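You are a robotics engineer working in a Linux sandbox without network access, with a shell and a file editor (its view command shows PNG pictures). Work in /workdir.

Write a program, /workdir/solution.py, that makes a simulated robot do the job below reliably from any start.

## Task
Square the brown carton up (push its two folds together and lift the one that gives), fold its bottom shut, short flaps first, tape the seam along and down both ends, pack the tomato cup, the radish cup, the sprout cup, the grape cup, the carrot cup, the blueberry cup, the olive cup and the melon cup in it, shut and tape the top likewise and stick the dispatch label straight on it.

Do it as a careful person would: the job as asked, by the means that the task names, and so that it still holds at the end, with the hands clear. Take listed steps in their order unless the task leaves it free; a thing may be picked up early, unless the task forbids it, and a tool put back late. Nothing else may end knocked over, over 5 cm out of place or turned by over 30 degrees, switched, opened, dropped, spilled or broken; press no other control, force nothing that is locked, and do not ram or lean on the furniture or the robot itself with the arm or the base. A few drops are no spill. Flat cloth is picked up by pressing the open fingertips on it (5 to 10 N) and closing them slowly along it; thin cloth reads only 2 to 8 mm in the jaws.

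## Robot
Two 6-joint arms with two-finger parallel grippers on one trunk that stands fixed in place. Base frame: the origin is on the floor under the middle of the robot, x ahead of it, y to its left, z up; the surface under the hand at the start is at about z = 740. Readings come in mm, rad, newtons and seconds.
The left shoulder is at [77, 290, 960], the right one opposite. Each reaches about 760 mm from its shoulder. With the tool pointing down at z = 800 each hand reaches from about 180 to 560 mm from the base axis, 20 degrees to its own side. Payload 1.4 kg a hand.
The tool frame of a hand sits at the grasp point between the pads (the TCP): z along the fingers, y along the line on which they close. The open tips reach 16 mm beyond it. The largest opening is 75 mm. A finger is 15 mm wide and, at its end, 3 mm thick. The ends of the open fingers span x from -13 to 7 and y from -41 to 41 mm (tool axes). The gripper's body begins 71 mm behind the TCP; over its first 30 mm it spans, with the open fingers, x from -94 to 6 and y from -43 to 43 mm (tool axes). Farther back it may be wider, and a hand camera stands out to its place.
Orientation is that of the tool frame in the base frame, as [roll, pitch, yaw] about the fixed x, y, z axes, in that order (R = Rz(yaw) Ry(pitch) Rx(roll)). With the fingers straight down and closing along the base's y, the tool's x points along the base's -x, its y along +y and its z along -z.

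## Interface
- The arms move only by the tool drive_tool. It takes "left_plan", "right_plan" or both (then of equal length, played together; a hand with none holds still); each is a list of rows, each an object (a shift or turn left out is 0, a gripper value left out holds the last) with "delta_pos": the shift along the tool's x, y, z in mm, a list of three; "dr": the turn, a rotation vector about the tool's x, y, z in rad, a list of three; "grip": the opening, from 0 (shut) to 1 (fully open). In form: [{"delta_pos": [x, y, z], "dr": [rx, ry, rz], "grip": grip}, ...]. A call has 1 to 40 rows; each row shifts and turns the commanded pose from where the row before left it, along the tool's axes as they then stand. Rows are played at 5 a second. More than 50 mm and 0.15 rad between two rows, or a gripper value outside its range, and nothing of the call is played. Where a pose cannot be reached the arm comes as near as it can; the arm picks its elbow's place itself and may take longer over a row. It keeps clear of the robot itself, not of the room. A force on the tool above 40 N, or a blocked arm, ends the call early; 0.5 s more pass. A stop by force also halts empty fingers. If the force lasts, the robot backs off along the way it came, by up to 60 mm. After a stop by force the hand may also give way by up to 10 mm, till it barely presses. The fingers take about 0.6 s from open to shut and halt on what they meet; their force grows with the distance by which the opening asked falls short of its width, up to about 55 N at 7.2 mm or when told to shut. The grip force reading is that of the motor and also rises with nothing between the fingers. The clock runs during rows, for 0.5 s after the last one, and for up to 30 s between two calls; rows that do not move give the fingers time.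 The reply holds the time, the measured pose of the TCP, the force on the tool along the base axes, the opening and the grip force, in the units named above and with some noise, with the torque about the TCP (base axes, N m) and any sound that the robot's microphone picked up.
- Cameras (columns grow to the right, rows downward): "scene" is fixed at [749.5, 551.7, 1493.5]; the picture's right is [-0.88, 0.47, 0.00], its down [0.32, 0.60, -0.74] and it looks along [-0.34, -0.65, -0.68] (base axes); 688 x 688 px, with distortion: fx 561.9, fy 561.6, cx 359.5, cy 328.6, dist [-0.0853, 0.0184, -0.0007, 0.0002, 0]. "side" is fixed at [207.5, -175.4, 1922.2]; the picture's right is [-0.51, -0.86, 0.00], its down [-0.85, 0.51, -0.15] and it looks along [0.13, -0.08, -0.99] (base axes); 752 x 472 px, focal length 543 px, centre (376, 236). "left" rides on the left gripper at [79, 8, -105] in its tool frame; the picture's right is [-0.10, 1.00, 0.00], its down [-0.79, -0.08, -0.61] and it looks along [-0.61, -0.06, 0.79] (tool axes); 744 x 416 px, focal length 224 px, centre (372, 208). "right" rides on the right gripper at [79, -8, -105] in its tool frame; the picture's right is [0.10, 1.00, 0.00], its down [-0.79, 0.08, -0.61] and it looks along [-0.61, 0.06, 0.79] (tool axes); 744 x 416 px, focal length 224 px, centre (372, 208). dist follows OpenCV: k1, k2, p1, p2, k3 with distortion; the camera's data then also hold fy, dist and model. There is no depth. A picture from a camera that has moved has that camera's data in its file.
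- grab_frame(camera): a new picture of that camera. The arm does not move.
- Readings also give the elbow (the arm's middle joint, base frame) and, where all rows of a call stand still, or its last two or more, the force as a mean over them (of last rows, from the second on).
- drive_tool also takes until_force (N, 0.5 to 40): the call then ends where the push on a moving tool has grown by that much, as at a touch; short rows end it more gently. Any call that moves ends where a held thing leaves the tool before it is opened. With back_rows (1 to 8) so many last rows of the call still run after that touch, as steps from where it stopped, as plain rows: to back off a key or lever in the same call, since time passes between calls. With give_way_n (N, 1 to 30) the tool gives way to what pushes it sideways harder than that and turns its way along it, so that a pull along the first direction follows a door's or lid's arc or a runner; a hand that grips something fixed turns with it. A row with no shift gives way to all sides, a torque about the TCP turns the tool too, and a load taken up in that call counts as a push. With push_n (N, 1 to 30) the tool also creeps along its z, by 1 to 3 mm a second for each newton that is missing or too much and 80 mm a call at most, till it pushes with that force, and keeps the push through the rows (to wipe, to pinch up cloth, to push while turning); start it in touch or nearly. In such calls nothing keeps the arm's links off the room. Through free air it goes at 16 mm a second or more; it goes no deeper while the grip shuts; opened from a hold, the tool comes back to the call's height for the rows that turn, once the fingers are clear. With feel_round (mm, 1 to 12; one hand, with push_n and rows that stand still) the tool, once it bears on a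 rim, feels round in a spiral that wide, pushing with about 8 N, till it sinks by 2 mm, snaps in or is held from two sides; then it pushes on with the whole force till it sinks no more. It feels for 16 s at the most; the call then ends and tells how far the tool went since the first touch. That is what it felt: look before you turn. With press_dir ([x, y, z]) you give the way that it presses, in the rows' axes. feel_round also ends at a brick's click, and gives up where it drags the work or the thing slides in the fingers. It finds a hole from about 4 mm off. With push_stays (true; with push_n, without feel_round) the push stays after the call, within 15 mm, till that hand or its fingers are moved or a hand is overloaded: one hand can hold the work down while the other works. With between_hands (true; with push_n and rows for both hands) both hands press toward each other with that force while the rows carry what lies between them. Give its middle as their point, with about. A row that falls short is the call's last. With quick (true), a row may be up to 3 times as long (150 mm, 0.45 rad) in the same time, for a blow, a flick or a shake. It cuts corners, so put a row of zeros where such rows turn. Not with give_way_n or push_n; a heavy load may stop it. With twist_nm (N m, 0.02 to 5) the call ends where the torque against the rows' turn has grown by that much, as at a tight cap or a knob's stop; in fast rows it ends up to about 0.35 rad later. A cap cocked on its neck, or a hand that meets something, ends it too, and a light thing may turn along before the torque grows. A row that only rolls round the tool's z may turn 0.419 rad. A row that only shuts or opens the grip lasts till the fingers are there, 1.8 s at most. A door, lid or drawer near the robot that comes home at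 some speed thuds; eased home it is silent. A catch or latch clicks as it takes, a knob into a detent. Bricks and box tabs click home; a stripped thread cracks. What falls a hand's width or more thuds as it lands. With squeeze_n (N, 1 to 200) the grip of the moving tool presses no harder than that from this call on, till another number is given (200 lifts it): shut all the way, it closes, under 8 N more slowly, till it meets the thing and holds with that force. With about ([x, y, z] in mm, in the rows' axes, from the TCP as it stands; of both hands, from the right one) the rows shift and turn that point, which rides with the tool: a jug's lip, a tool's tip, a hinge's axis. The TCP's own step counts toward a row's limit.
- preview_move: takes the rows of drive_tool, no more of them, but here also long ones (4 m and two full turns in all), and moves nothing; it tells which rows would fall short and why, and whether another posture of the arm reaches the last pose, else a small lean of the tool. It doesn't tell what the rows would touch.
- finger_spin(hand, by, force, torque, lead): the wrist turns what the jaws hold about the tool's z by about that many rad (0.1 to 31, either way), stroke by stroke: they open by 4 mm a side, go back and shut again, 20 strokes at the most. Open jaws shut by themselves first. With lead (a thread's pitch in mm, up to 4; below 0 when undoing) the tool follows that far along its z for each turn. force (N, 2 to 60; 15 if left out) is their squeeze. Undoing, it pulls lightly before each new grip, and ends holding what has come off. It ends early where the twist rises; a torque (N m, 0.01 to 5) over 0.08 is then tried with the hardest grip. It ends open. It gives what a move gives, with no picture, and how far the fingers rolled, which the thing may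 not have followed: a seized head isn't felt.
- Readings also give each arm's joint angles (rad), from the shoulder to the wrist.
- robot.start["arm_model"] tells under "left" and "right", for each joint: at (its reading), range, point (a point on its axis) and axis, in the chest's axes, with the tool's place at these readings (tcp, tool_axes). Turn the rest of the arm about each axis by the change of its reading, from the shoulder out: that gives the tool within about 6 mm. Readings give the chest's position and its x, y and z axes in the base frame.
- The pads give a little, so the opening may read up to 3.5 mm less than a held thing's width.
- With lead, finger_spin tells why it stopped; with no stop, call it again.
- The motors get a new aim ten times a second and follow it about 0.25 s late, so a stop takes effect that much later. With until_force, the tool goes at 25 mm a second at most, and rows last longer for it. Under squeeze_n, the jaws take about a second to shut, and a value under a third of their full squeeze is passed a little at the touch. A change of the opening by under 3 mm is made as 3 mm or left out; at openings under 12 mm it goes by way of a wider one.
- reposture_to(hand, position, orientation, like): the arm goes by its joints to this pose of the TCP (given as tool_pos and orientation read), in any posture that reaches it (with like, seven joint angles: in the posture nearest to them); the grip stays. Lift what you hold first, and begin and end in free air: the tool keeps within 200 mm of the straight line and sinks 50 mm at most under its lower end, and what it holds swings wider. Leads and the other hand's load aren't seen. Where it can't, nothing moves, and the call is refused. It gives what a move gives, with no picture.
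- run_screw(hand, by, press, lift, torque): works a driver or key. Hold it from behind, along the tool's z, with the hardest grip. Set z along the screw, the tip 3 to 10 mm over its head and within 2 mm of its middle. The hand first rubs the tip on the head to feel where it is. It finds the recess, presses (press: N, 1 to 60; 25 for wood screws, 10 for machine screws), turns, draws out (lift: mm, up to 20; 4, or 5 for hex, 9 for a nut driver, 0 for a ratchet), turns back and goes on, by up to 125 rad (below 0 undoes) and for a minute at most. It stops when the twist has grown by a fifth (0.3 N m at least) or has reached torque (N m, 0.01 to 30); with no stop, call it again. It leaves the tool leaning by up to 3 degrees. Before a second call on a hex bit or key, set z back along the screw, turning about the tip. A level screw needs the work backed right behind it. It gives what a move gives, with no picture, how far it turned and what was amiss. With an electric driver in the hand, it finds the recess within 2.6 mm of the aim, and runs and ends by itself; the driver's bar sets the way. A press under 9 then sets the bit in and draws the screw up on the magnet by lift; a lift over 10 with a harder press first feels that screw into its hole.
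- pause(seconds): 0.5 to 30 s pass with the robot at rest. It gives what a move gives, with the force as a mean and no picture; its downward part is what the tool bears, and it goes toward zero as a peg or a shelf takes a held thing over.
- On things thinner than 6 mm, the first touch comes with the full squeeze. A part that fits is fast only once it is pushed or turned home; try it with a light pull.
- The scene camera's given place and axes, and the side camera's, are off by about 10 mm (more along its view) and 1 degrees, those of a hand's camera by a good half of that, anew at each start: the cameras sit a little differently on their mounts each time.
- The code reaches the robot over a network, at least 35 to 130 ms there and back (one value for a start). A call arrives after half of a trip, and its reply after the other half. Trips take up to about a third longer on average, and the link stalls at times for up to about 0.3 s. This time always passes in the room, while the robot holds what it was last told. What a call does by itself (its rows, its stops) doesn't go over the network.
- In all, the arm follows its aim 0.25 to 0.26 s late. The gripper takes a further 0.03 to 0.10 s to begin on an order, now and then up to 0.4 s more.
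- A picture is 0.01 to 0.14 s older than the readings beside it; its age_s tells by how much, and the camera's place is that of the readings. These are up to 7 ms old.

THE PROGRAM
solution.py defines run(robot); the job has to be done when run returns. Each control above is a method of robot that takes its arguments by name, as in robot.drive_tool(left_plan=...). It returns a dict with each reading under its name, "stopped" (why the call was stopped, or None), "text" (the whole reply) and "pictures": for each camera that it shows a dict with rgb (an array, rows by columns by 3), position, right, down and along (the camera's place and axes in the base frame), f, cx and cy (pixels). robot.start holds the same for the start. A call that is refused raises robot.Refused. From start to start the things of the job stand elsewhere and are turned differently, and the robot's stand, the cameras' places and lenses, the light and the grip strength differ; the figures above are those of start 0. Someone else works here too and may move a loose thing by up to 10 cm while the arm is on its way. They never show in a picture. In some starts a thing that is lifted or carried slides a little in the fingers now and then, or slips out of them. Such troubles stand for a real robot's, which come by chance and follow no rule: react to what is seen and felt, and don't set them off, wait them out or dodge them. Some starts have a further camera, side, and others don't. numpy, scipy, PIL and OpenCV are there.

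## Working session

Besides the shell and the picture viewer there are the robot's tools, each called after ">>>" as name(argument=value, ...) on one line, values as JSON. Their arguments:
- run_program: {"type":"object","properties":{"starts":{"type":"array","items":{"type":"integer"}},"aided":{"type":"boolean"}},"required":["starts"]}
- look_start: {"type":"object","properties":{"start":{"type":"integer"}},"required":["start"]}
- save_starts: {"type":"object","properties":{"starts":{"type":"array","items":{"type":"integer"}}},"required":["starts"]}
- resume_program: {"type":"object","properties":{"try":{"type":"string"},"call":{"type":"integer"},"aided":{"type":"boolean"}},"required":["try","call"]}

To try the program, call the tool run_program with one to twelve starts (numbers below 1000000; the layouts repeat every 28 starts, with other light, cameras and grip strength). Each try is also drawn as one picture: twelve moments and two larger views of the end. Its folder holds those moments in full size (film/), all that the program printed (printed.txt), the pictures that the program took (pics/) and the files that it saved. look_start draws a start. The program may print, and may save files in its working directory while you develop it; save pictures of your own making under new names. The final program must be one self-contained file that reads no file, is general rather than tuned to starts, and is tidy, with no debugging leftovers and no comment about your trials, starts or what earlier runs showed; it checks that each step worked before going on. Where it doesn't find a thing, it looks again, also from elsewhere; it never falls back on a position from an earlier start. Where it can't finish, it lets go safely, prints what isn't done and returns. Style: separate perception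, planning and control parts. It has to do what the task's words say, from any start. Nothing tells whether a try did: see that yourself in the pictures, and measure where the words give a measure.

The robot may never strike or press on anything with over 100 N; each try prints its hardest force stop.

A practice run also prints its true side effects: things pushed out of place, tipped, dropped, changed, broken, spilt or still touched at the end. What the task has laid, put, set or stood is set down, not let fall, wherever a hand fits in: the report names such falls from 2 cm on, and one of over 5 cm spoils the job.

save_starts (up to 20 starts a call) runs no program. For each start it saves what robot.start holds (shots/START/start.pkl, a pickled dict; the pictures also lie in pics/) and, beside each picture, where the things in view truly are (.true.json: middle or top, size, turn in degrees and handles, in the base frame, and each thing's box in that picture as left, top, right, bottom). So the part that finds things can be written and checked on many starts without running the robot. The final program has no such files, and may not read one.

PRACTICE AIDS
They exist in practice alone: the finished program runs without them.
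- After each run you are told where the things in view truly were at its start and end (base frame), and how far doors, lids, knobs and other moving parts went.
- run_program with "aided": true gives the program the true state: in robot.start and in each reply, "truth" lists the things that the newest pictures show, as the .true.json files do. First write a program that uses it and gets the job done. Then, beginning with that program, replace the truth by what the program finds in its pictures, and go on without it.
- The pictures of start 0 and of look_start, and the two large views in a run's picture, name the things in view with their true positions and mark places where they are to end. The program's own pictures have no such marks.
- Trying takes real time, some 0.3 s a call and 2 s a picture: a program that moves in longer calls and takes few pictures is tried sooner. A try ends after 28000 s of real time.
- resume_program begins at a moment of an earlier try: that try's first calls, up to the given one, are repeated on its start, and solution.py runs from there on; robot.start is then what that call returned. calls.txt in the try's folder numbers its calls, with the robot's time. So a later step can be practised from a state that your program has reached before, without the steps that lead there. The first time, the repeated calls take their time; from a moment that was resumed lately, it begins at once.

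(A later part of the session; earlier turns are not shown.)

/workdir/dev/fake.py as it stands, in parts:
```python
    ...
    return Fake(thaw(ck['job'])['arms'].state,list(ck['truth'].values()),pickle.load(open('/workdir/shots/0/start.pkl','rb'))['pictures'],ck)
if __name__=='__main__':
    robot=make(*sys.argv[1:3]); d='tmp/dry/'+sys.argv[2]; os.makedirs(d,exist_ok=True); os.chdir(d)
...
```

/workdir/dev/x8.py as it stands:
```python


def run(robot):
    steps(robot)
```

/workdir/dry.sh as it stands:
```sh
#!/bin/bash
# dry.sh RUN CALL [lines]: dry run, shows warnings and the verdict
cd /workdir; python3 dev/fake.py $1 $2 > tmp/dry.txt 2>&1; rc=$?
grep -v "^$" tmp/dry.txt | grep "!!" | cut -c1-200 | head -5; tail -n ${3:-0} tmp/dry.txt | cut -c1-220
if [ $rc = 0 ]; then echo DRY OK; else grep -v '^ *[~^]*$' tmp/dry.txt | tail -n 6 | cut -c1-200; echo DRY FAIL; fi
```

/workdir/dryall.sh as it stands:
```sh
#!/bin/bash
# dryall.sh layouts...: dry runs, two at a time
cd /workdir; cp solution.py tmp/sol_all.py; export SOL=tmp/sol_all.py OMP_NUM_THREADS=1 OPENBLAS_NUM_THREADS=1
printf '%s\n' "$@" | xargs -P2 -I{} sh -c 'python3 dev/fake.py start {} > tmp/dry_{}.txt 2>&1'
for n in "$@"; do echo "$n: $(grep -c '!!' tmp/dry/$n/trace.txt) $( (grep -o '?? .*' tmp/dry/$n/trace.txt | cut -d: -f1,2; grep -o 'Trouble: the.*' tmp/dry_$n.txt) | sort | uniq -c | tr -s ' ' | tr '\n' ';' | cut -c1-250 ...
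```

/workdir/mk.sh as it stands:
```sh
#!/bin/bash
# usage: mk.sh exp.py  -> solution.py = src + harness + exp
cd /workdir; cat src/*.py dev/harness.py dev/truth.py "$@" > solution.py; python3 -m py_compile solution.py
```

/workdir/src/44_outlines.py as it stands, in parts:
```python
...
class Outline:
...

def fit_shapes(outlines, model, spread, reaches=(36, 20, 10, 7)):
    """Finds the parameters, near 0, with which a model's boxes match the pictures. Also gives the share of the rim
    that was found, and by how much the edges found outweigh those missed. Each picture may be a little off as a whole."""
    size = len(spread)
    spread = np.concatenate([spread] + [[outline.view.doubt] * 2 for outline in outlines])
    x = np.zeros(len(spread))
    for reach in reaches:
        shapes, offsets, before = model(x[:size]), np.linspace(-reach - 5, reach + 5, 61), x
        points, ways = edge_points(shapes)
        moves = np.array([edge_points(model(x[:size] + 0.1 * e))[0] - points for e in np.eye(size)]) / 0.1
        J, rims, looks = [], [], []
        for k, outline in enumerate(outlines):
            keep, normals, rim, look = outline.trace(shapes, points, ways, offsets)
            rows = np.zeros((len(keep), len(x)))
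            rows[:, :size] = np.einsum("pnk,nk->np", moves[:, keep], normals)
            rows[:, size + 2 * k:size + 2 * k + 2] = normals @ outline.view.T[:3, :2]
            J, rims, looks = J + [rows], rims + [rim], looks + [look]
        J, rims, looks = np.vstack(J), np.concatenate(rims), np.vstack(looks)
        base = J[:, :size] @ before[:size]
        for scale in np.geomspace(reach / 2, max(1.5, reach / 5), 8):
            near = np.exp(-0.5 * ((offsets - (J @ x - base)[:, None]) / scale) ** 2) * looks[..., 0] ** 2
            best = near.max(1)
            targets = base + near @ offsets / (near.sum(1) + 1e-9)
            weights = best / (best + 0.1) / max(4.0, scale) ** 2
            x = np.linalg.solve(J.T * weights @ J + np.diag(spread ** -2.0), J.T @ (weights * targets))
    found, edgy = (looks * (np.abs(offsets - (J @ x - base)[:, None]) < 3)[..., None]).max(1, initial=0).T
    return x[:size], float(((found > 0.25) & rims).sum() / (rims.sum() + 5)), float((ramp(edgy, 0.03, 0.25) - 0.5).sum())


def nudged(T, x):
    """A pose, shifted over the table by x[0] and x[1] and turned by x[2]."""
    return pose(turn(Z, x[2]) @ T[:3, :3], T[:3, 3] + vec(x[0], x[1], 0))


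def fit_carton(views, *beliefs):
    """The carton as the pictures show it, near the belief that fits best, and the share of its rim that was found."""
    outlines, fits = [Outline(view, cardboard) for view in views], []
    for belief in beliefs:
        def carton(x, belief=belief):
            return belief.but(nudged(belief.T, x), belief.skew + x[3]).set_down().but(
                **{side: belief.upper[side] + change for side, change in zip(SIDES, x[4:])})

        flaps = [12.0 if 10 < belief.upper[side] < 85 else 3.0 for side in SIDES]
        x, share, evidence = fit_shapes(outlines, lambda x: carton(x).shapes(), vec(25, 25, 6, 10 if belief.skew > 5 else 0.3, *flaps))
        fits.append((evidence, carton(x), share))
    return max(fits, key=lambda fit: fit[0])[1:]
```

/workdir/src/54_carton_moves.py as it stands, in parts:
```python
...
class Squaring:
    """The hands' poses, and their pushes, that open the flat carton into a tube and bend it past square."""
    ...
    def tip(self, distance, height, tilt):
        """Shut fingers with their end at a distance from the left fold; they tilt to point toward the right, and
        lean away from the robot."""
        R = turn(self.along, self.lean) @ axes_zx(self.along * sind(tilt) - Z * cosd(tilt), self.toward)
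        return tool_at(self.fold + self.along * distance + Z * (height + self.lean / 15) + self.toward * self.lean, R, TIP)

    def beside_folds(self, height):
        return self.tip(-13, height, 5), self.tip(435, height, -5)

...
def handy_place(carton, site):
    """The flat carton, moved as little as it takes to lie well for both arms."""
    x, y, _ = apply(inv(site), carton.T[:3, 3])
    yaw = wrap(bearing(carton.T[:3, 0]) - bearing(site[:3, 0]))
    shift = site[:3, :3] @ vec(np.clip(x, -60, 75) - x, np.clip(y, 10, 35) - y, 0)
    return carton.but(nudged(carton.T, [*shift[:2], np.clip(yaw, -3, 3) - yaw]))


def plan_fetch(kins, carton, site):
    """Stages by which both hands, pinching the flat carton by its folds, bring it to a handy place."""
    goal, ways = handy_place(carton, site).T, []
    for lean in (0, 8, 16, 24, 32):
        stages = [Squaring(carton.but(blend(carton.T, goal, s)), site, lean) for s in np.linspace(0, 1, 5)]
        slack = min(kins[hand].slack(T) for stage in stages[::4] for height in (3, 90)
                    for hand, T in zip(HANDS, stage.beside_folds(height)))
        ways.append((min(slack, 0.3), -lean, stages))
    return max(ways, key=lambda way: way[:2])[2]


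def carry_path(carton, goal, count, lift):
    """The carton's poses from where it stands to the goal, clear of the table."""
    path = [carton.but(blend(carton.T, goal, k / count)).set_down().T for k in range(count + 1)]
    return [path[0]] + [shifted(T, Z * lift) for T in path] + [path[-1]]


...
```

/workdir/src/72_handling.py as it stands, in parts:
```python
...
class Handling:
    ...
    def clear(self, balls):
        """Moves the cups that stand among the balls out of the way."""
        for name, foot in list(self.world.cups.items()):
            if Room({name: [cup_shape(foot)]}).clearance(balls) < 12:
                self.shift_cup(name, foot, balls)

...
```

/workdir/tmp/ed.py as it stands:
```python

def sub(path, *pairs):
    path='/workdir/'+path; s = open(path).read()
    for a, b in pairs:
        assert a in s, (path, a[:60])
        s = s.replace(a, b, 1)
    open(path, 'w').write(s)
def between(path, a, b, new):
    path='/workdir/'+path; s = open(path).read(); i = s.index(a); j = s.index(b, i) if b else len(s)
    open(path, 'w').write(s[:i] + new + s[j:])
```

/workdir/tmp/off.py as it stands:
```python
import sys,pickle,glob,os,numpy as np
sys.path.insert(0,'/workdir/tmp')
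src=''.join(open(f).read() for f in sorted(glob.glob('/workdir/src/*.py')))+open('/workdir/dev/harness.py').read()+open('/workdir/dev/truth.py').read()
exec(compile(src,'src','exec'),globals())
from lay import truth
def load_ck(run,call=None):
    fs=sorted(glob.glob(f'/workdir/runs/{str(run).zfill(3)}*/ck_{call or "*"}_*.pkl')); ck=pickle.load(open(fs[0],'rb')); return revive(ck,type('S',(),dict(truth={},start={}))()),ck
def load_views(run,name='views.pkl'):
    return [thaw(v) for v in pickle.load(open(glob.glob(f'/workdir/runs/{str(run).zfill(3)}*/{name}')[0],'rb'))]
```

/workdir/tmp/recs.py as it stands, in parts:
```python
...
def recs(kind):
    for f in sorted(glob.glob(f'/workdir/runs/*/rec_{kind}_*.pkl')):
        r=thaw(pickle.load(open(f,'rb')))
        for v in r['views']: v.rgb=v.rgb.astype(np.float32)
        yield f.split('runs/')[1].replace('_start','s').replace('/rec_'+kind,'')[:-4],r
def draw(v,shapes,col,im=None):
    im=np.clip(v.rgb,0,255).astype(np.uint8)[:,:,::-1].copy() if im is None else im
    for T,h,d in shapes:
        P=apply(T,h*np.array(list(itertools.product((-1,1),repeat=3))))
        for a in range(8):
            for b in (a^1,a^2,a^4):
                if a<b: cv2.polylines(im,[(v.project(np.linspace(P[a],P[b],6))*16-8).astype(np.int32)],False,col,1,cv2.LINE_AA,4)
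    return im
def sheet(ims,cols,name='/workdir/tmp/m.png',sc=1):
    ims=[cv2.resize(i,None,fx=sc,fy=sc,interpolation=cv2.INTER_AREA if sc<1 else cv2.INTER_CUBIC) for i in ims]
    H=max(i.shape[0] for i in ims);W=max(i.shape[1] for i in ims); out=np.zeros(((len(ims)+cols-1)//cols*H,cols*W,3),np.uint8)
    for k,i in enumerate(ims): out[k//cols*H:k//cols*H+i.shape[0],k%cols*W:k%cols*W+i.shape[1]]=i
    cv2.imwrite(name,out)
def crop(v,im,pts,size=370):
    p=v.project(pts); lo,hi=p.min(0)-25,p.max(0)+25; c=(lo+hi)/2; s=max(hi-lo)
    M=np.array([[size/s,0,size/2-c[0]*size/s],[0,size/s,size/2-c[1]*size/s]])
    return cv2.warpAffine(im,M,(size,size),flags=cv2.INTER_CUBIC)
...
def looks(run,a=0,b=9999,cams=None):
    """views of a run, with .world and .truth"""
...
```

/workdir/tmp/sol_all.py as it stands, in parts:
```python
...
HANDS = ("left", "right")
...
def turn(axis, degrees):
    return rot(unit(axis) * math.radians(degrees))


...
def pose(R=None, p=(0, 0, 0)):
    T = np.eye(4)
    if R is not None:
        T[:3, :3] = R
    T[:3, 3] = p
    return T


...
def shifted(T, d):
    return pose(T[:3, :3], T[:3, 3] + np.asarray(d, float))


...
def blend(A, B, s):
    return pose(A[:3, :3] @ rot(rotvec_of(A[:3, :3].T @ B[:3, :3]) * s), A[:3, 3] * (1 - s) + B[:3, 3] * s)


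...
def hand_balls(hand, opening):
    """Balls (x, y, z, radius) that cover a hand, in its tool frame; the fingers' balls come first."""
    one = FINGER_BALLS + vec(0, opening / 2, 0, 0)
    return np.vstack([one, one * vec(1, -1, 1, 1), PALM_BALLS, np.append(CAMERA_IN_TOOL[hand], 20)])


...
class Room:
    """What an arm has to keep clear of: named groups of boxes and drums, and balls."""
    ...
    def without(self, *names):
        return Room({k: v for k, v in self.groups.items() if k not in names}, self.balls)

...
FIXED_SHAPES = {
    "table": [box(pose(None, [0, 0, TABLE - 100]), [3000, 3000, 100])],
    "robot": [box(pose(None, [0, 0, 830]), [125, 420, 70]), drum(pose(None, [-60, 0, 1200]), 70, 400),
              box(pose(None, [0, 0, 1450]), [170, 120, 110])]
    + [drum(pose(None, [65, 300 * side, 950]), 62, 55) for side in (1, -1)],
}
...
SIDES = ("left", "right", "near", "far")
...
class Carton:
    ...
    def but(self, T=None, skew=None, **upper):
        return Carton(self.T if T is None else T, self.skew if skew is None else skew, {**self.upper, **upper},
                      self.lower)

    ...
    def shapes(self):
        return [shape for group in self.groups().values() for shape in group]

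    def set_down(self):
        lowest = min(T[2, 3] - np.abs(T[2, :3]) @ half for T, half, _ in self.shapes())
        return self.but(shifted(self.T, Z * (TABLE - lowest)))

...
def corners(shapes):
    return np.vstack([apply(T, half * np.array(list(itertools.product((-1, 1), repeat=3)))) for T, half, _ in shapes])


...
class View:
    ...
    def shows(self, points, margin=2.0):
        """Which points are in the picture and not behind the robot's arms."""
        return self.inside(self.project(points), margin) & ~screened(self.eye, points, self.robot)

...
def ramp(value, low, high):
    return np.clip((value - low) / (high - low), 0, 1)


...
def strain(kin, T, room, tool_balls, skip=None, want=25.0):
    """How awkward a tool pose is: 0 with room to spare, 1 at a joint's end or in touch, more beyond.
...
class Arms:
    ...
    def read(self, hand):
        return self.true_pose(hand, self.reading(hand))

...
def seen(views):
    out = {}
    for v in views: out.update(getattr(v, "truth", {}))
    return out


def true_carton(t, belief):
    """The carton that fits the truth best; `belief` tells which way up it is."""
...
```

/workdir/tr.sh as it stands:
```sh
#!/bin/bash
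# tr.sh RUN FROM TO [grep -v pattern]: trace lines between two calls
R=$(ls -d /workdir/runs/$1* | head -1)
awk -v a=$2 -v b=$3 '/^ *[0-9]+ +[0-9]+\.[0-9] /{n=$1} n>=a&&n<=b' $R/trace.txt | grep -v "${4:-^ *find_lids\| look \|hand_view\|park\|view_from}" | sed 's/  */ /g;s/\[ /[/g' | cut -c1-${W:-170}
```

```bash
cd /workdir; ./tr.sh 100 300 372 | grep "fit_\|true" | head -12; cat > tmp/a.py <<'E'
exec(open('/workdir/tmp/recs.py').read())
ims=[]
for a,b in ((310,315),(337,342)):
  for v in looks(100,a,b):
    c=v.world.carton; ims+=[crop(v,draw(v,c.shapes() if a>320 else [],(0,255,0)),corners(c.shapes()),330)]
sheet(ims,4)
E
python3 tmp/a.py
```

```text
 fit_carton 0.97 at [406. -74. 874.] yaw -86 pitch 0 roll 0 skew 93 up [92, 95, 89, 89] low [0, 0, 0, 0]
 true at [403. -72. 874.] yaw -86 pitch -0 roll -0 skew 92 up [92, 96, 90, 89] low [0, 0, 0, 0]
 fit_carton 0.97 at [427. -80. 829.] yaw -90 pitch 90 roll 0 skew 88 up [1, 1, 1, 1] low [92, 95, 89, 89]
 true at [426. -78. 828.] yaw -90 pitch 90 roll -0 skew 88 up [1, 0, 1, 1] low [91, 95, 89, 90]
 fit_carton 0.92 at [435. -24. 829.] yaw -91 pitch 90 roll 0 skew 90 up [-1, 3, 6, -10] low [92, 95, 89, 89]
 true at [390. -21. 790.] yaw -91 pitch 0 roll 0 skew 88 up [1, 0, 1, 1] low [91, 95, 89, 89]
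 fit_carton 0.93 at [475. -38. 829.] yaw -92 pitch 90 roll 0 skew 90 up [-3, 4, 9, -13] low [92, 95, 89, 89]
 true at [432. -32. 790.] yaw -92 pitch 180 roll 0 skew 92 up [-3, 4, 9, -13] low [1, 0, 1, 1]
 fit_carton 0.91 at [511. -39. 829.] yaw -99 pitch 90 roll 0 skew 91 up [-3, 5, 12, -15] low [92, 95, 89, 89]
 true at [469. -29. 790.] yaw -99 pitch 180 roll -0 skew 92 up [-3, 5, 12, -15] low [1, 0, 1, 2]
```

View /workdir/tmp/m.png

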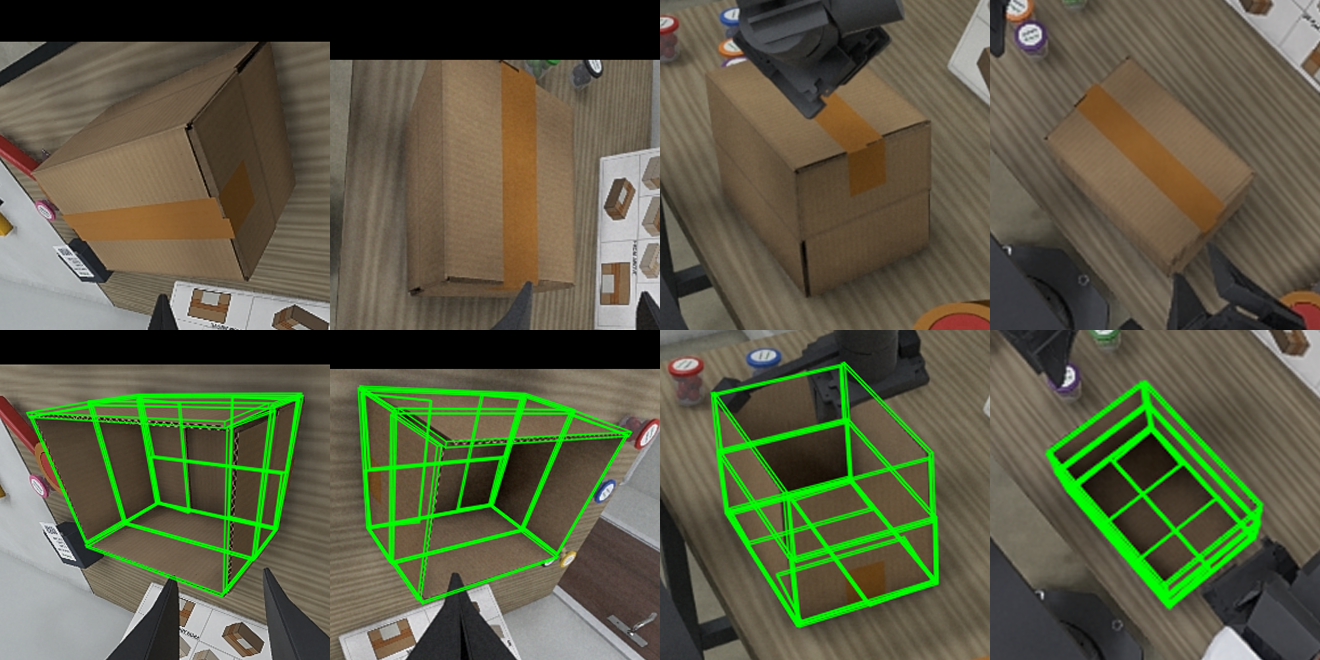

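```bash
cd /workdir; cat > tmp/a.py <<'E'
import re
exec(open('/workdir/tmp/recs.py').read())
s=open('/workdir/src/44_outlines.py').read(); s=s[s.index('def fit_shapes'):s.index('def nudged')].replace("    return x[:size], float","    EV.append((edgy,rims))\n    return x[:size], float"); EV=[]; exec(s)
def test(n,vs,c):
    if c.T[2,2]>0.9: alt=c.but(shifted(pose(turn(Y,-90)@c.T[:3,:3],c.T[:3,3]),X*45)).set_down()
    else: alt=c.but(shifted(pose(turn(Y,90)@c.T[:3,:3],c.T[:3,3]),-X*45*(min(c.lower.values())>60))).set_down()
    EV.clear(); a=fit_carton(vs,c); b=fit_carton(vs,alt); out=f'{n} {len(vs)} up={c.T[2,2]:.0f} sh {a[1]:.2f} {b[1]:.2f}'
    for e,r in EV: out+=f' | rim {r.sum()} {ramp(e[r],.03,.25).mean():.2f} in {(~r).sum()} {ramp(e[~r],.03,.25).mean():.2f} {ramp(e[~r],.03,.25).sum():.0f}'
    print(out)
for a,b in ((192,197),(206,211),(323,328),(337,342)):
    vs=looks(100,a,b); c=true_carton(seen(vs),vs[0].world.carton); test(a,vs,c); test(a,[v for v in vs if v.camera!='side'],c)
E
python3 tmp/a.py
```

```text
192 4 up=0 sh 0.95 0.22 | rim 424 0.99 in 268 0.80 213 | rim 381 0.40 in 401 0.10 40
192 3 up=0 sh 0.94 0.20 | rim 331 1.00 in 216 0.83 180 | rim 308 0.38 in 436 0.13 56
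206 4 up=1 sh 0.90 0.55 | rim 452 0.99 in 513 0.69 353 | rim 434 0.63 in 318 0.28 87
206 3 up=1 sh 0.92 0.49 | rim 331 0.99 in 303 0.86 260 | rim 318 0.58 in 196 0.22 43
323 4 up=0 sh 0.98 0.86 | rim 427 1.00 in 255 0.86 219 | rim 318 0.95 in 498 0.48 237
323 3 up=0 sh 0.97 0.87 | rim 370 1.00 in 208 0.87 181 | rim 248 0.95 in 356 0.52 184
337 4 up=1 sh 0.96 0.90 | rim 300 0.99 in 523 0.63 331 | rim 408 0.96 in 314 0.75 236
337 3 up=1 sh 0.95 0.90 | rim 230 0.99 in 350 0.69 241 | rim 309 0.96 in 251 0.71 177
```

```bash
cd /workdir; python3 - <<'E'
exec(open('/workdir/tmp/ed.py').read())
sub('src/44_outlines.py',('''    return x[:size], float(((found > 0.25) & rims).sum() / (rims.sum() + 5)), float((ramp(edgy, 0.03, 0.25) - 0.5).sum())''',
'''    edgy = ramp(edgy, 0.03, 0.25)
    return x[:size], float(((found > 0.25) & rims).sum() / (rims.sum() + 5)), float(np.where(rims, 3 * edgy - 3, edgy - 0.4).sum())'''),
("fits.append((evidence, carton(x), share))","fits.append((evidence - 12 * len(fits[:1]), carton(x), share))"),
('''near the belief that fits best, and the share of its rim that was found."""''','''near the belief that fits best, and the share of its rim that was found.
    The first belief has the benefit of the doubt."""'''))
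E
cat > tmp/hyp.py <<'E'
exec(open('/workdir/tmp/recs.py').read())
ev=[]; _fs=fit_shapes
def fit_shapes(*a,**k):
    r=_fs(*a,**k); ev.append(r[2]); return r
def test(n,vs,c):
    u=c.upper; alts=[]
    if u['near']>70 and u['far']>70: alts=[c.but(near=55,far=55)]
    elif u['left']>75: alts=[c.but(left=45,right=45),c.but(left=65,right=65,far=15),c.but(left=55)]
    elif u['left']>40: alts=[c.but(left=20,right=20),c.but(left=90,right=90)]
    elif c.T[2,2]>0.9: alts=[c.but(shifted(pose(turn(Y,-90)@c.T[:3,:3],c.T[:3,3]),X*45)).set_down()]
    elif c.skew>70: alts=[c.but(shifted(pose(turn(Y,90)@c.T[:3,:3],c.T[:3,3]),-X*45*(min(c.lower.values())>60))).set_down()]
    else: return
    ev.clear(); f,sh=fit_carton(vs,c); s=f'{n} {len(vs)} {[round(u[k]) for k in SIDES]} {ev[0]:.0f} |'
    for b in alts:
        f,sh=fit_carton(vs,b); s+=f' {[round(f.upper[k]) for k in SIDES]} {ev[-1]-ev[0]:.0f}'
    print(s.replace(', ',','))
if __name__=='__main__':
  for run,a,b in ((97,222,226),(100,206,211),(100,323,328),(100,337,342),(100,310,315)):
    vs=looks(run,a,b); c=true_carton(seen(vs),vs[0].world.carton); test(a,vs,c); test(a,[v for v in vs if v.camera!='side'],c)
  for n,r in list(recs('carton'))[::2]:
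    vs=[v for v in r['views'] if v.camera!='side']
    if len(vs)>1: test(n,vs,r['truth'])
E
python3 tmp/hyp.py
```

```text
222 4 [95,93,-1,-1] 135 | [45,48,-3,2] -168 [94,93,-3,2] 0 [45,94,-3,2] -69
222 3 [95,93,-1,-1] 143 | [44,56,-2,2] -86 [94,93,-2,2] 1 [46,94,-2,2] -30
206 4 [0,0,0,1] 138 | [-3,0,3,0] -655
206 3 [0,0,0,1] 130 | [-1,-2,0,1] -567
323 4 [1,0,0,1] 114 | [7,-2,-3,1] -128
323 3 [1,0,0,1] 95 | [6,-2,-3,1] -89
337 4 [1,0,1,1] 115 | [-2,3,7,-10] -56
337 3 [1,0,1,1] 94 | [-1,2,7,-10] -50
310 4 [92,96,90,89] 20 | [92,96,82,50] -157
310 3 [92,96,90,89] 27 | [92,96,81,44] -67
074s11_134 3 [0,0,0,0] 9 | [-1,0,1,1] -699
075s11_145 3 [0,0,0,1] 16 | [-1,1,5,0] -308
076s11_193 2 [97,93,90,89] 17 | [97,93,85,69] -27
080s11_272 3 [97,93,90,90] 63 | [97,93,83,85] -15
082s11_301 3 [1,0,0,1] 65 | [5,-3,-3,0] -88
083s11_314 2 [1,0,1,1] 76 | [-2,-1,2,2] -85
083s11_355 2 [1,0,1,1] 51 | [-3,-1,5,3] -54
083s11_431 2 [1,0,1,1] 61 | [-3,-1,4,2] -68
083s11_490 2 [1,0,1,1] 59 | [-2,-1,3,2] -73
084s11_314 2 [1,0,1,1] 74 | [-2,-1,3,2] -84
084s11_372 2 [1,0,1,1] 66 | [-3,0,4,3] -76
084s11_425 2 [1,0,1,1] 77 | [-3,0,4,3] -83
085s11_469 2 [1,0,1,1] 73 | [-3,-1,4,4] -80
085s11_542 2 [1,0,1,1] 76 | [-3,0,4,2] -87
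089s11_669 2 [90,88,90,90] 26 | [90,88,65,66] -44
092s11_757 2 [90,90,90,90] 13 | [90,90,53,46] -60
```

```bash
cd /workdir; python3 - <<'E'
exec(open('/workdir/tmp/ed.py').read())
between('src/54_carton_moves.py','    goal, ways = handy_place(carton, site).T, []','def carry_path(','''    goal, room, ways = handy_place(carton, site).T, Room(FIXED_SHAPES).without("table"), []
    for lean in (0, 8, -8, 16, -16, 24, 32):
        stages = [Squaring(carton.but(blend(carton.T, goal, s)), site, lean) for s in np.linspace(0, 1, 5)]
        value = max(strain(kins[hand], T, room, hand_balls(hand, 0))[0] for stage in stages[::4] for height in (3, 90)
                    for hand, T in zip(HANDS, stage.beside_folds(height)))
        ways.append((max(value, 0.2) + abs(lean) / 200, stages))
    return min(ways, key=lambda way: way[0])[1]


''')
sub('src/54_carton_moves.py',("(height + self.lean / 15)","(height + abs(self.lean) / 15)"))
E
./mk.sh dev/x8.py; ./dry.sh start 26 1
```

```text
[survey 2] [ready_gun 19] [square_up 134] [stand_up 148] [seal_bottom 249] [turn_over 276] [pack 465] [seal_top 608] [gun_back 623] [label 648] t=1149
DRY OK
```

>>> resume_program(try="100_start24", call=315, aided=true)

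```text
start 24: the program ran to its end; ended at 1599 s after 475 calls; force stops 0; side effects: none; picture: runs/101_start24/film.png
truly, at the start (base frame, mm): brown carton middle [407.0, 47.0, 742.0], turned -60.0 degrees; tomato cup middle [353.0, 432.0, 770.0], turned 45.0 degrees; brown carton inside top [371.0, 27.0, 828.0], turned -60.0 degrees; radish cup middle [468.0, -488.0, 770.0], turned -143.0 degrees; sprout cup middle [564.0, 212.0, 770.0], turned 168.0 degrees; grape cup middle [337.0, 255.0, 770.0], turned 166.0 degrees; carrot cup middle [431.0, 304.0, 770.0], turned 104.0 degrees; blueberry cup middle [467.0, 401.0, 770.0], turned -117.0 degrees; olive cup middle [641.0, 322.0, 770.0], turned 132.0 degrees; melon cup middle [672.0, 421.0, 770.0], turned 118.0 degrees; dispatch label middle [618.0, -502.0, 815.0], turned -82.0 degrees; brown carton left bottom flap middle [311.0, 39.0, 749.0], turned to 0.0 degrees (shut 90.0, open 0.0); brown carton front bottom flap middle [328.0, 2.0, 742.0], turned to 0.0 degrees (shut 90.0, open 0.0); brown carton left wall middle [387.0, 82.0, 749.0], turned to 2.0 degrees (shut 90.0, open 0.0); brown carton back bottom flap middle [412.0, -145.0, 752.0], turned to 0.0 degrees (shut 90.0, open 0.0); brown carton left top flap middle [463.0, 126.0, 749.0], turned to 0.0 degrees (shut 90.0, open 0.0)
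truly, at the end (base frame, mm): brown carton middle [517.0, -73.0, 790.0], turned -85.0 degrees; dispatch label middle [473.0, -76.0, 840.0], turned 4.0 degrees; key fob middle [305.0, -895.0, 748.0], turned -78.0 degrees
truly, parts that move: brown carton left bottom flap turns from 90 (shut) to 0 (open) degrees: 0 at the start, 0 to 151.7 on the way, 89.7 at the end; brown carton front bottom flap turns from 90 (shut) to 0 (open) degrees: 0 at the start, -1.7 to 90.6 on the way, 90 at the end; brown carton left wall turns from 90 (shut) to 0 (open) degrees: 2 at the start, 2 to 120.2 on the way, 91.1 at the end; brown carton back bottom flap turns from 90 (shut) to 0 (open) degrees: 0 at the start, -8.1 to 90.3 on the way, 90 at the end; brown carton left top flap turns from 90 (shut) to 0 (open) degrees: 0 at the start, 0 to 107.3 on the way, 89.8 at the end; brown carton right bottom flap turns from 90 (shut) to 0 (open) degrees: -0 at the start, -0 to 158.3 on the way, 89.7 at the end; brown carton back wall turns from 90 (shut) to 0 (open) degrees: 178 at the start, 45 to 178 on the way, 88.9 at the end; brown carton front top flap turns from 90 (shut) to 0 (open) degrees: 0 at the start, -5.5 to 90.3 on the way, 90 at the end
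[turn_over 342] [pack 600] [seal_top 744] [gun_back 762] [label 790]
```

```bash
cd /workdir; grep "tape_cover\|stuck_label\|find_label\|find_gun\|??" runs/101_start24/trace.txt | tail -12; cat > tmp/end.py <<'E'
import sys; exec(open('/workdir/tmp/recs.py').read())
vs=looks(sys.argv[1]); ims=[]
k=max(i for i,v in enumerate(vs) if v.camera=='right' and v.world.carton.upper['near']>80 and v.shows(v.world.carton.T[None,:3,3]).all() and v.world.gun is not None and vs[i-1].camera=='left')
for v in [vs[k-1],vs[k],[v for v in vs if v.camera=='scene'][-1],vs[-1]]: ims.append(crop(v,draw(v,[],0),corners(v.world.carton.shapes()),480))
sheet(ims,2)
E
python3 tmp/end.py 101
```

```text
      find_gun [ 348. -503.  769.] 43
      find_gun [ 346. -503.  769.] 42 err [ 0.7 -1.9  0. ] 0.4
      tape_cover [1.0, 1.0, 1.0]
      find_gun [ 349. -503.  769.] 43 err [ 1.8 -2.7  0. ] 0.2
      find_gun [ 347. -500.  769.] 43 err [-0.1 -0.2  0. ] -0.4
      find_gun [ 369. -379.  769.] 11 err [ 2.3 -2.3  0. ] -0.1
      find_label [ 618. -502.  815.] -82 err [ 0.1 -0.3  0. ] 0.3
      find_stuck_label [472. -76. 842.] 4 err [-0.8 -0.4  1.8] 0.4
```

View /workdir/tmp/m.png

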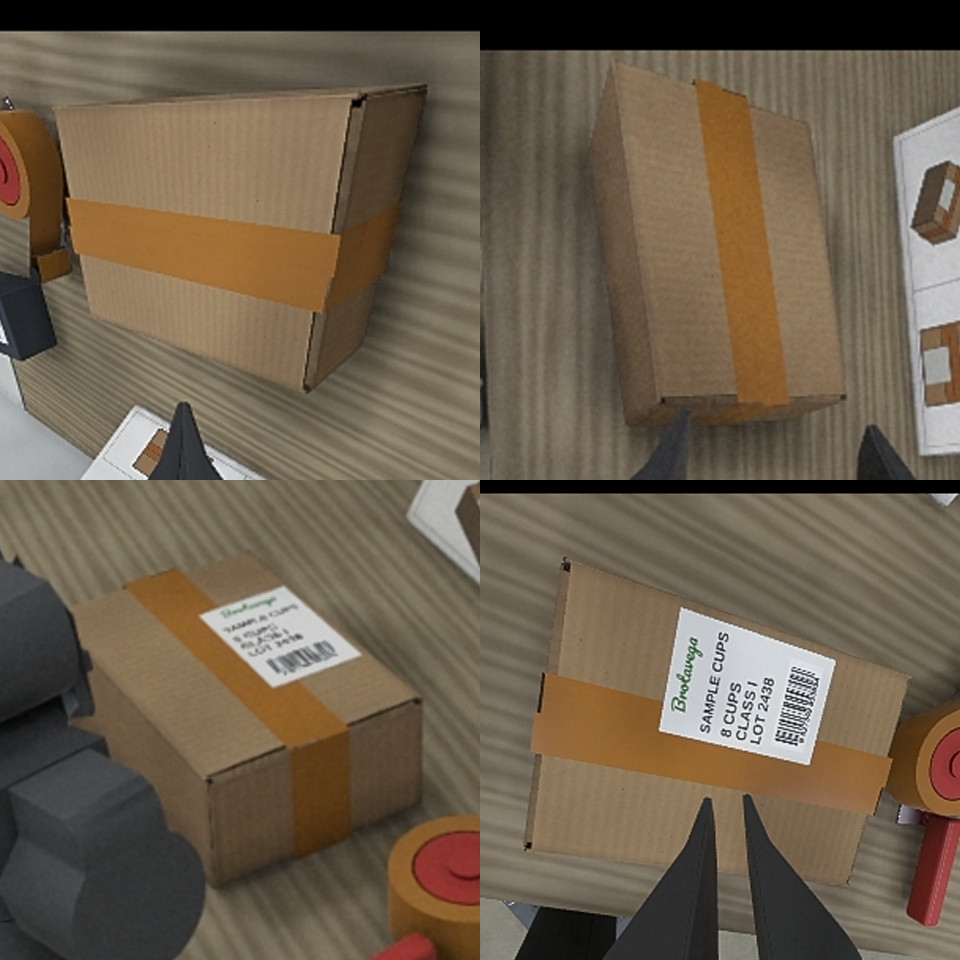

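>>> run_program(starts=[29,61,94,138], aided=true)

```text
start 29: the program ran to its end; ended at 396 s after 207 calls; force stops 1, the hardest at 41 N; side effects: none; picture: runs/102_start29/film.png
truly, at the start (base frame, mm): brown carton middle [335.0, -35.0, 742.0], turned -90.0 degrees; tomato cup middle [284.0, 150.0, 770.0], turned 17.0 degrees; brown carton inside top [293.0, -35.0, 828.0], turned -90.0 degrees; radish cup middle [228.0, -645.0, 770.0], turned -120.0 degrees; sprout cup middle [343.0, 353.0, 770.0], turned -63.0 degrees; grape cup middle [508.0, 279.0, 770.0], turned 29.0 degrees; carrot cup middle [512.0, -65.0, 770.0], turned -14.0 degrees; blueberry cup middle [619.0, 201.0, 770.0], turned -165.0 degrees; olive cup middle [591.0, 297.0, 770.0], turned 170.0 degrees; melon cup middle [578.0, 90.0, 770.0], turned -9.0 degrees; dispatch label middle [410.0, -575.0, 815.0], turned -90.0 degrees; brown carton left wall middle [335.0, 5.0, 749.0], turned to 2.0 degrees (shut 90.0, open 0.0); brown carton left bottom flap middle [248.0, 5.0, 749.0], turned to 0.0 degrees (shut 90.0, open 0.0); brown carton back wall middle [335.0, -205.0, 752.0], turned to 178.0 degrees (shut 90.0, open 0.0); brown carton back bottom flap middle [244.0, -205.0, 752.0], turned to 0.0 degrees (shut 90.0, open 0.0); brown carton left top flap middle [422.0, 5.0, 749.0], turned to 0.0 degrees (shut 90.0, open 0.0)
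truly, at the end (base frame, mm): brown carton middle [417.0, 69.0, 742.0], turned -90.0 degrees; tomato cup middle [251.0, 224.0, 770.0], turned 29.0 degrees; brown carton inside top [375.0, 69.0, 828.0], turned -90.0 degrees; radish cup middle [228.0, -645.0, 770.0], turned -120.0 degrees; sprout cup middle [343.0, 353.0, 770.0], turned -63.0 degrees; grape cup middle [508.0, 279.0, 770.0], turned 29.0 degrees; carrot cup middle [378.0, 225.0, 770.0], turned -3.0 degrees; blueberry cup middle [619.0, 201.0, 770.0], turned -165.0 degrees; olive cup middle [591.0, 297.0, 770.0], turned 170.0 degrees; melon cup middle [476.0, 401.0, 770.0], turned 26.0 degrees; dispatch label middle [410.0, -575.0, 815.0], turned -90.0 degrees; brown carton left bottom flap middle [330.0, 134.0, 804.0], turned to 0.0 degrees (shut 90.0, open 0.0); brown carton back bottom flap middle [326.0, -54.0, 863.0], turned to 0.0 degrees (shut 90.0, open 0.0); brown carton left wall middle [417.0, 134.0, 804.0], turned to 43.5 degrees (shut 90.0, open 0.0); brown carton back wall middle [417.0, -54.0, 863.0], turned to 136.5 degrees (shut 90.0, open 0.0); brown carton right bottom flap middle [330.0, -119.0, 801.0], turned to -0.0 degrees (shut 90.0, open 0.0)
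truly, parts that move: brown carton left wall turns from 90 (shut) to 0 (open) degrees: 2 at the start, 2 to 117.7 on the way, 43.5 at the end; brown carton left bottom flap turns from 90 (shut) to 0 (open) degrees: 0 at the start, 0 to 0 on the way, 0 at the end; brown carton back wall turns from 90 (shut) to 0 (open) degrees: 178 at the start, 91.1 to 178 on the way, 136.5 at the end; brown carton back bottom flap turns from 90 (shut) to 0 (open) degrees: 0 at the start, 0 to 0 on the way, 0 at the end; brown carton left top flap turns from 90 (shut) to 0 (open) degrees: 0 at the start, 0 to 2.2 on the way, 1.2 at the end; brown carton back top flap turns from 90 (shut) to 0 (open) degrees: 0 at the start, 0 to 0 on the way, 0 at the end; brown carton front bottom flap turns from 90 (shut) to 0 (open) degrees: 0 at the start, 0 to 0.1 on the way, 0.1 at the end; brown carton front top flap turns from 90 (shut) to 0 (open) degrees: 0 at the start, 0 to 0.1 on the way, 0.1 at the end
[survey 59] [ready_gun 76] 187 355.7 bend_past_squa:23 stopped in row 4 (right hand): the held thing left the tool;
191 363.0 lean_on:2359      stopped in row 4 (right hand): the force on the tool passed 
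FAILED in square_up call 207 the carton is not as it should be

start 61: the program ran to its end; ended at 623 s after 290 calls; force stops 0; side effects: cup gun is still touched; picture: runs/102_start61/film.png
truly, at the start (base frame, mm): brown carton middle [366.0, 57.0, 742.0], turned -105.0 degrees; tomato cup middle [211.0, 199.0, 770.0], turned -89.0 degrees; brown carton inside top [325.0, 68.0, 828.0], turned -105.0 degrees; radish cup middle [240.0, -665.0, 770.0], turned -138.0 degrees; sprout cup middle [317.0, 260.0, 770.0], turned 127.0 degrees; grape cup middle [232.0, 356.0, 770.0], turned 128.0 degrees; carrot cup middle [565.0, -39.0, 770.0], turned -180.0 degrees; blueberry cup middle [604.0, 282.0, 770.0], turned 138.0 degrees; olive cup middle [500.0, 235.0, 770.0], turned 29.0 degrees; melon cup middle [632.0, 164.0, 770.0], turned 107.0 degrees; dispatch label middle [389.0, -623.0, 815.0], turned -72.0 degrees; red tape gun middle [354.0, -441.0, 769.0], turned 10.0 degrees; label feeder middle [413.0, -615.0, 777.0], turned -72.0 degrees; brown carton right wall middle [311.0, -146.0, 745.0], turned to 2.0 degrees (shut 90.0, open 0.0); brown carton right top flap middle [396.0, -169.0, 745.0], turned to -0.0 degrees (shut 90.0, open 0.0); brown carton right bottom flap middle [227.0, -123.0, 745.0], turned to -0.0 degrees (shut 90.0, open 0.0)
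truly, at the end (base frame, mm): brown carton middle [329.0, -105.0, 874.0], turned -83.0 degrees; tomato cup middle [211.0, 199.0, 770.0], turned -89.0 degrees; brown carton inside top [415.0, -94.0, 916.0], turned -83.0 degrees; radish cup middle [240.0, -665.0, 770.0], turned -138.0 degrees; sprout cup middle [317.0, 260.0, 770.0], turned 127.0 degrees; grape cup middle [232.0, 356.0, 770.0], turned 128.0 degrees; carrot cup middle [450.0, 349.0, 770.0], turned -139.0 degrees; blueberry cup middle [604.0, 282.0, 770.0], turned 138.0 degrees; olive cup middle [498.0, 275.0, 770.0], turned 48.0 degrees; melon cup middle [632.0, 164.0, 770.0], turned 107.0 degrees; dispatch label middle [389.0, -623.0, 815.0], turned -72.0 degrees; red tape gun middle [396.0, 122.0, 1086.0], turned -85.0 degrees; brown carton front bottom flap middle [372.0, -100.0, 922.0], turned to 90.3 degrees (shut 90.0, open 0.0); brown carton back bottom flap middle [458.0, -82.0, 922.0], turned to 90.4 degrees (shut 90.0, open 0.0); brown carton left bottom flap middle [406.0, -8.0, 915.0], turned to 94.1 degrees (shut 90.0, open 0.0); brown carton right bottom flap middle [424.0, -174.0, 916.0], turned to 92.9 degrees (shut 90.0, open 0.0)
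truly, parts that move: brown carton right wall turns from 90 (shut) to 0 (open) degrees: 2 at the start, 2 to 135 on the way, 92.1 at the end; brown carton right top flap turns from 90 (shut) to 0 (open) degrees: -0 at the start, -0 to -0 on the way, -0 at the end; brown carton right bottom flap turns from 90 (shut) to 0 (open) degrees: -0 at the start, -0 to 153 on the way, 92.9 at the end; brown carton left bottom flap turns from 90 (shut) to 0 (open) degrees: 0 at the start, 0 to 154.8 on the way, 94.1 at the end; brown carton left wall turns from 90 (shut) to 0 (open) degrees: 2 at the start, 2 to 119.4 on the way, 92.1 at the end; brown carton front bottom flap turns from 90 (shut) to 0 (open) degrees: 0 at the start, -1.4 to 90.5 on the way, 90.3 at the end; brown carton left top flap turns from 90 (shut) to 0 (open) degrees: 0 at the start, 0 to 2.1 on the way, 1 at the end; brown carton front top flap turns from 90 (shut) to 0 (open) degrees: 0 at the start, 0 to 0.1 on the way, 0.1 at the end
[survey 58] [ready_gun 76] 173 352.7 lean_on:2359      stopped in row 3 (right hand): the held thing left the tool;
[square_up 187] [stand_up 201] Trouble: no clear way for the left arm
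FAILED in seal_bottom call 290 no clear way for the right arm

start 94: the program ran to its end; ended at 384 s after 194 calls; force stops 0; side effects: none; picture: runs/102_start94/film.png
truly, at the start (base frame, mm): brown carton middle [485.0, 65.0, 742.0], turned -90.0 degrees; tomato cup middle [374.0, 297.0, 770.0], turned 28.0 degrees; brown carton inside top [443.0, 65.0, 828.0], turned -90.0 degrees; radish cup middle [534.0, -580.0, 770.0], turned 1.0 degrees; sprout cup middle [373.0, 399.0, 770.0], turned 3.0 degrees; grape cup middle [672.0, 159.0, 770.0], turned 95.0 degrees; carrot cup middle [452.0, 387.0, 770.0], turned 155.0 degrees; blueberry cup middle [649.0, 358.0, 770.0], turned -7.0 degrees; olive cup middle [700.0, 28.0, 770.0], turned -163.0 degrees; melon cup middle [806.0, 327.0, 770.0], turned -148.0 degrees; dispatch label middle [560.0, -475.0, 815.0], turned -90.0 degrees; brown carton back bottom flap middle [394.0, -105.0, 752.0], turned to 0.0 degrees (shut 90.0, open 0.0); brown carton front bottom flap middle [394.0, 65.0, 742.0], turned to 0.0 degrees (shut 90.0, open 0.0); brown carton left bottom flap middle [398.0, 105.0, 749.0], turned to 0.0 degrees (shut 90.0, open 0.0); brown carton back wall middle [485.0, -105.0, 752.0], turned to 178.0 degrees (shut 90.0, open 0.0); brown carton left wall middle [485.0, 105.0, 749.0], turned to 2.0 degrees (shut 90.0, open 0.0)
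truly, at the end (base frame, mm): brown carton middle [341.0, -78.0, 874.0], turned -74.0 degrees; tomato cup middle [374.0, 297.0, 770.0], turned 28.0 degrees; brown carton inside top [425.0, -55.0, 916.0], turned -74.0 degrees; radish cup middle [534.0, -580.0, 770.0], turned 1.0 degrees; sprout cup middle [373.0, 399.0, 770.0], turned 3.0 degrees; grape cup middle [672.0, 159.0, 770.0], turned 95.0 degrees; carrot cup middle [452.0, 387.0, 770.0], turned 155.0 degrees; blueberry cup middle [649.0, 358.0, 770.0], turned -7.0 degrees; olive cup middle [700.0, 28.0, 770.0], turned -163.0 degrees; melon cup middle [806.0, 327.0, 770.0], turned -148.0 degrees; dispatch label middle [560.0, -475.0, 815.0], turned -90.0 degrees; brown carton left bottom flap middle [392.0, 61.0, 961.0], turned to 0.0 degrees (shut 90.0, open 0.0); brown carton left wall middle [392.0, 61.0, 874.0], turned to 85.8 degrees (shut 90.0, open 0.0); brown carton front bottom flap middle [341.0, -78.0, 965.0], turned to 0.2 degrees (shut 90.0, open 0.0); brown carton back bottom flap middle [510.0, -44.0, 965.0], turned to 1.3 degrees (shut 90.0, open 0.0); brown carton back wall middle [511.0, -43.0, 874.0], turned to 94.2 degrees (shut 90.0, open 0.0)
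truly, parts that move: brown carton back bottom flap turns from 90 (shut) to 0 (open) degrees: 0 at the start, -7.5 to 11.8 on the way, 1.3 at the end; brown carton front bottom flap turns from 90 (shut) to 0 (open) degrees: 0 at the start, 0 to 0.2 on the way, 0.2 at the end; brown carton left bottom flap turns from 90 (shut) to 0 (open) degrees: 0 at the start, 0 to 0 on the way, 0 at the end; brown carton back wall turns from 90 (shut) to 0 (open) degrees: 178 at the start, 45 to 178 on the way, 94.2 at the end; brown carton left wall turns from 90 (shut) to 0 (open) degrees: 2 at the start, 2 to 117.7 on the way, 85.8 at the end; brown carton left top flap turns from 90 (shut) to 0 (open) degrees: 0 at the start, 0 to 1.6 on the way, 1.2 at the end; brown carton front top flap turns from 90 (shut) to 0 (open) degrees: 0 at the start, 0 to 0.1 on the way, 0.1 at the end; brown carton right bottom flap turns from 90 (shut) to 0 (open) degrees: -0 at the start, -0 to -0 on the way, -0 at the end
[survey 58] [ready_gun 76] [square_up 156] [stand_up 170] Trouble: a pose is out of the right arm's reach
Trouble: a pose is out of the right arm's reach
Trouble: a pose is out of the right arm's reach
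FAILED in seal_bottom call 194 the short flaps do not stay down

start 138: the program ran to its end; ended at 799 s after 390 calls; force stops 0; side effects: cup carton front bottom is still touched; cup gun is still touched; picture: runs/102_start138/film.png
truly, at the start (base frame, mm): brown carton middle [336.0, 5.0, 742.0], turned -111.0 degrees; tomato cup middle [415.0, 186.0, 770.0], turned 2.0 degrees; brown carton inside top [297.0, 20.0, 828.0], turned -111.0 degrees; radish cup middle [327.0, -589.0, 770.0], turned 31.0 degrees; sprout cup middle [416.0, 373.0, 770.0], turned 96.0 degrees; grape cup middle [256.0, 277.0, 770.0], turned 133.0 degrees; carrot cup middle [500.0, 181.0, 770.0], turned 66.0 degrees; blueberry cup middle [386.0, 268.0, 770.0], turned 89.0 degrees; olive cup middle [534.0, 261.0, 770.0], turned -84.0 degrees; melon cup middle [507.0, -96.0, 770.0], turned -18.0 degrees; dispatch label middle [444.0, -560.0, 815.0], turned -101.0 degrees; red tape gun middle [354.0, -391.0, 769.0], turned 10.0 degrees; label feeder middle [470.0, -565.0, 777.0], turned -101.0 degrees; brown carton right top flap middle [342.0, -223.0, 745.0], turned to -0.0 degrees (shut 90.0, open 0.0); brown carton right wall middle [261.0, -192.0, 745.0], turned to 2.0 degrees (shut 90.0, open 0.0); brown carton back top flap middle [360.0, -187.0, 752.0], turned to 0.0 degrees (shut 90.0, open 0.0)
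truly, at the end (base frame, mm): brown carton middle [334.0, -81.0, 874.0], turned -75.0 degrees; tomato cup middle [326.0, 199.0, 770.0], turned 30.0 degrees; brown carton inside top [418.0, -58.0, 916.0], turned -75.0 degrees; radish cup middle [327.0, -589.0, 770.0], turned 31.0 degrees; sprout cup middle [416.0, 373.0, 770.0], turned 96.0 degrees; grape cup middle [256.0, 277.0, 770.0], turned 133.0 degrees; carrot cup middle [498.0, 350.0, 770.0], turned 132.0 degrees; blueberry cup middle [386.0, 268.0, 770.0], turned 89.0 degrees; olive cup middle [534.0, 261.0, 770.0], turned -84.0 degrees; melon cup middle [326.0, 350.0, 770.0], turned -10.0 degrees; dispatch label middle [444.0, -560.0, 815.0], turned -101.0 degrees; brown carton left bottom flap middle [396.0, 25.0, 916.0], turned to 92.1 degrees (shut 90.0, open 0.0); red tape gun middle [365.0, 166.0, 1031.0], turned -76.0 degrees; brown carton left wall middle [383.0, 67.0, 874.0], turned to 91.6 degrees (shut 90.0, open 0.0); brown carton front bottom flap middle [376.0, -70.0, 922.0], turned to 90.5 degrees (shut 90.0, open 0.0); brown carton back bottom flap middle [458.0, -42.0, 922.0], turned to 90.3 degrees (shut 90.0, open 0.0)
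truly, parts that move: brown carton right top flap turns from 90 (shut) to 0 (open) degrees: -0 at the start, -0 to -0 on the way, 0 at the end; brown carton right wall turns from 90 (shut) to 0 (open) degrees: 2 at the start, 2 to 135 on the way, 91.4 at the end; brown carton back top flap turns from 90 (shut) to 0 (open) degrees: 0 at the start, 0 to 0 on the way, 0 at the end; brown carton left bottom flap turns from 90 (shut) to 0 (open) degrees: 0 at the start, 0 to 149.5 on the way, 92.1 at the end; brown carton left wall turns from 90 (shut) to 0 (open) degrees: 2 at the start, 2 to 121 on the way, 91.6 at the end; brown carton front bottom flap turns from 90 (shut) to 0 (open) degrees: 0 at the start, -3.7 to 90.6 on the way, 90.5 at the end; brown carton left top flap turns from 90 (shut) to 0 (open) degrees: 0 at the start, 0 to 2.3 on the way, 0.8 at the end; brown carton front top flap turns from 90 (shut) to 0 (open) degrees: 0 at the start, -1.1 to 0.1 on the way, -1.1 at the end
[survey 58] [ready_gun 75] [square_up 201] [stand_up 215] Trouble: no clear way for the left arm
FAILED in seal_bottom call 390 no clear way for the right arm
```

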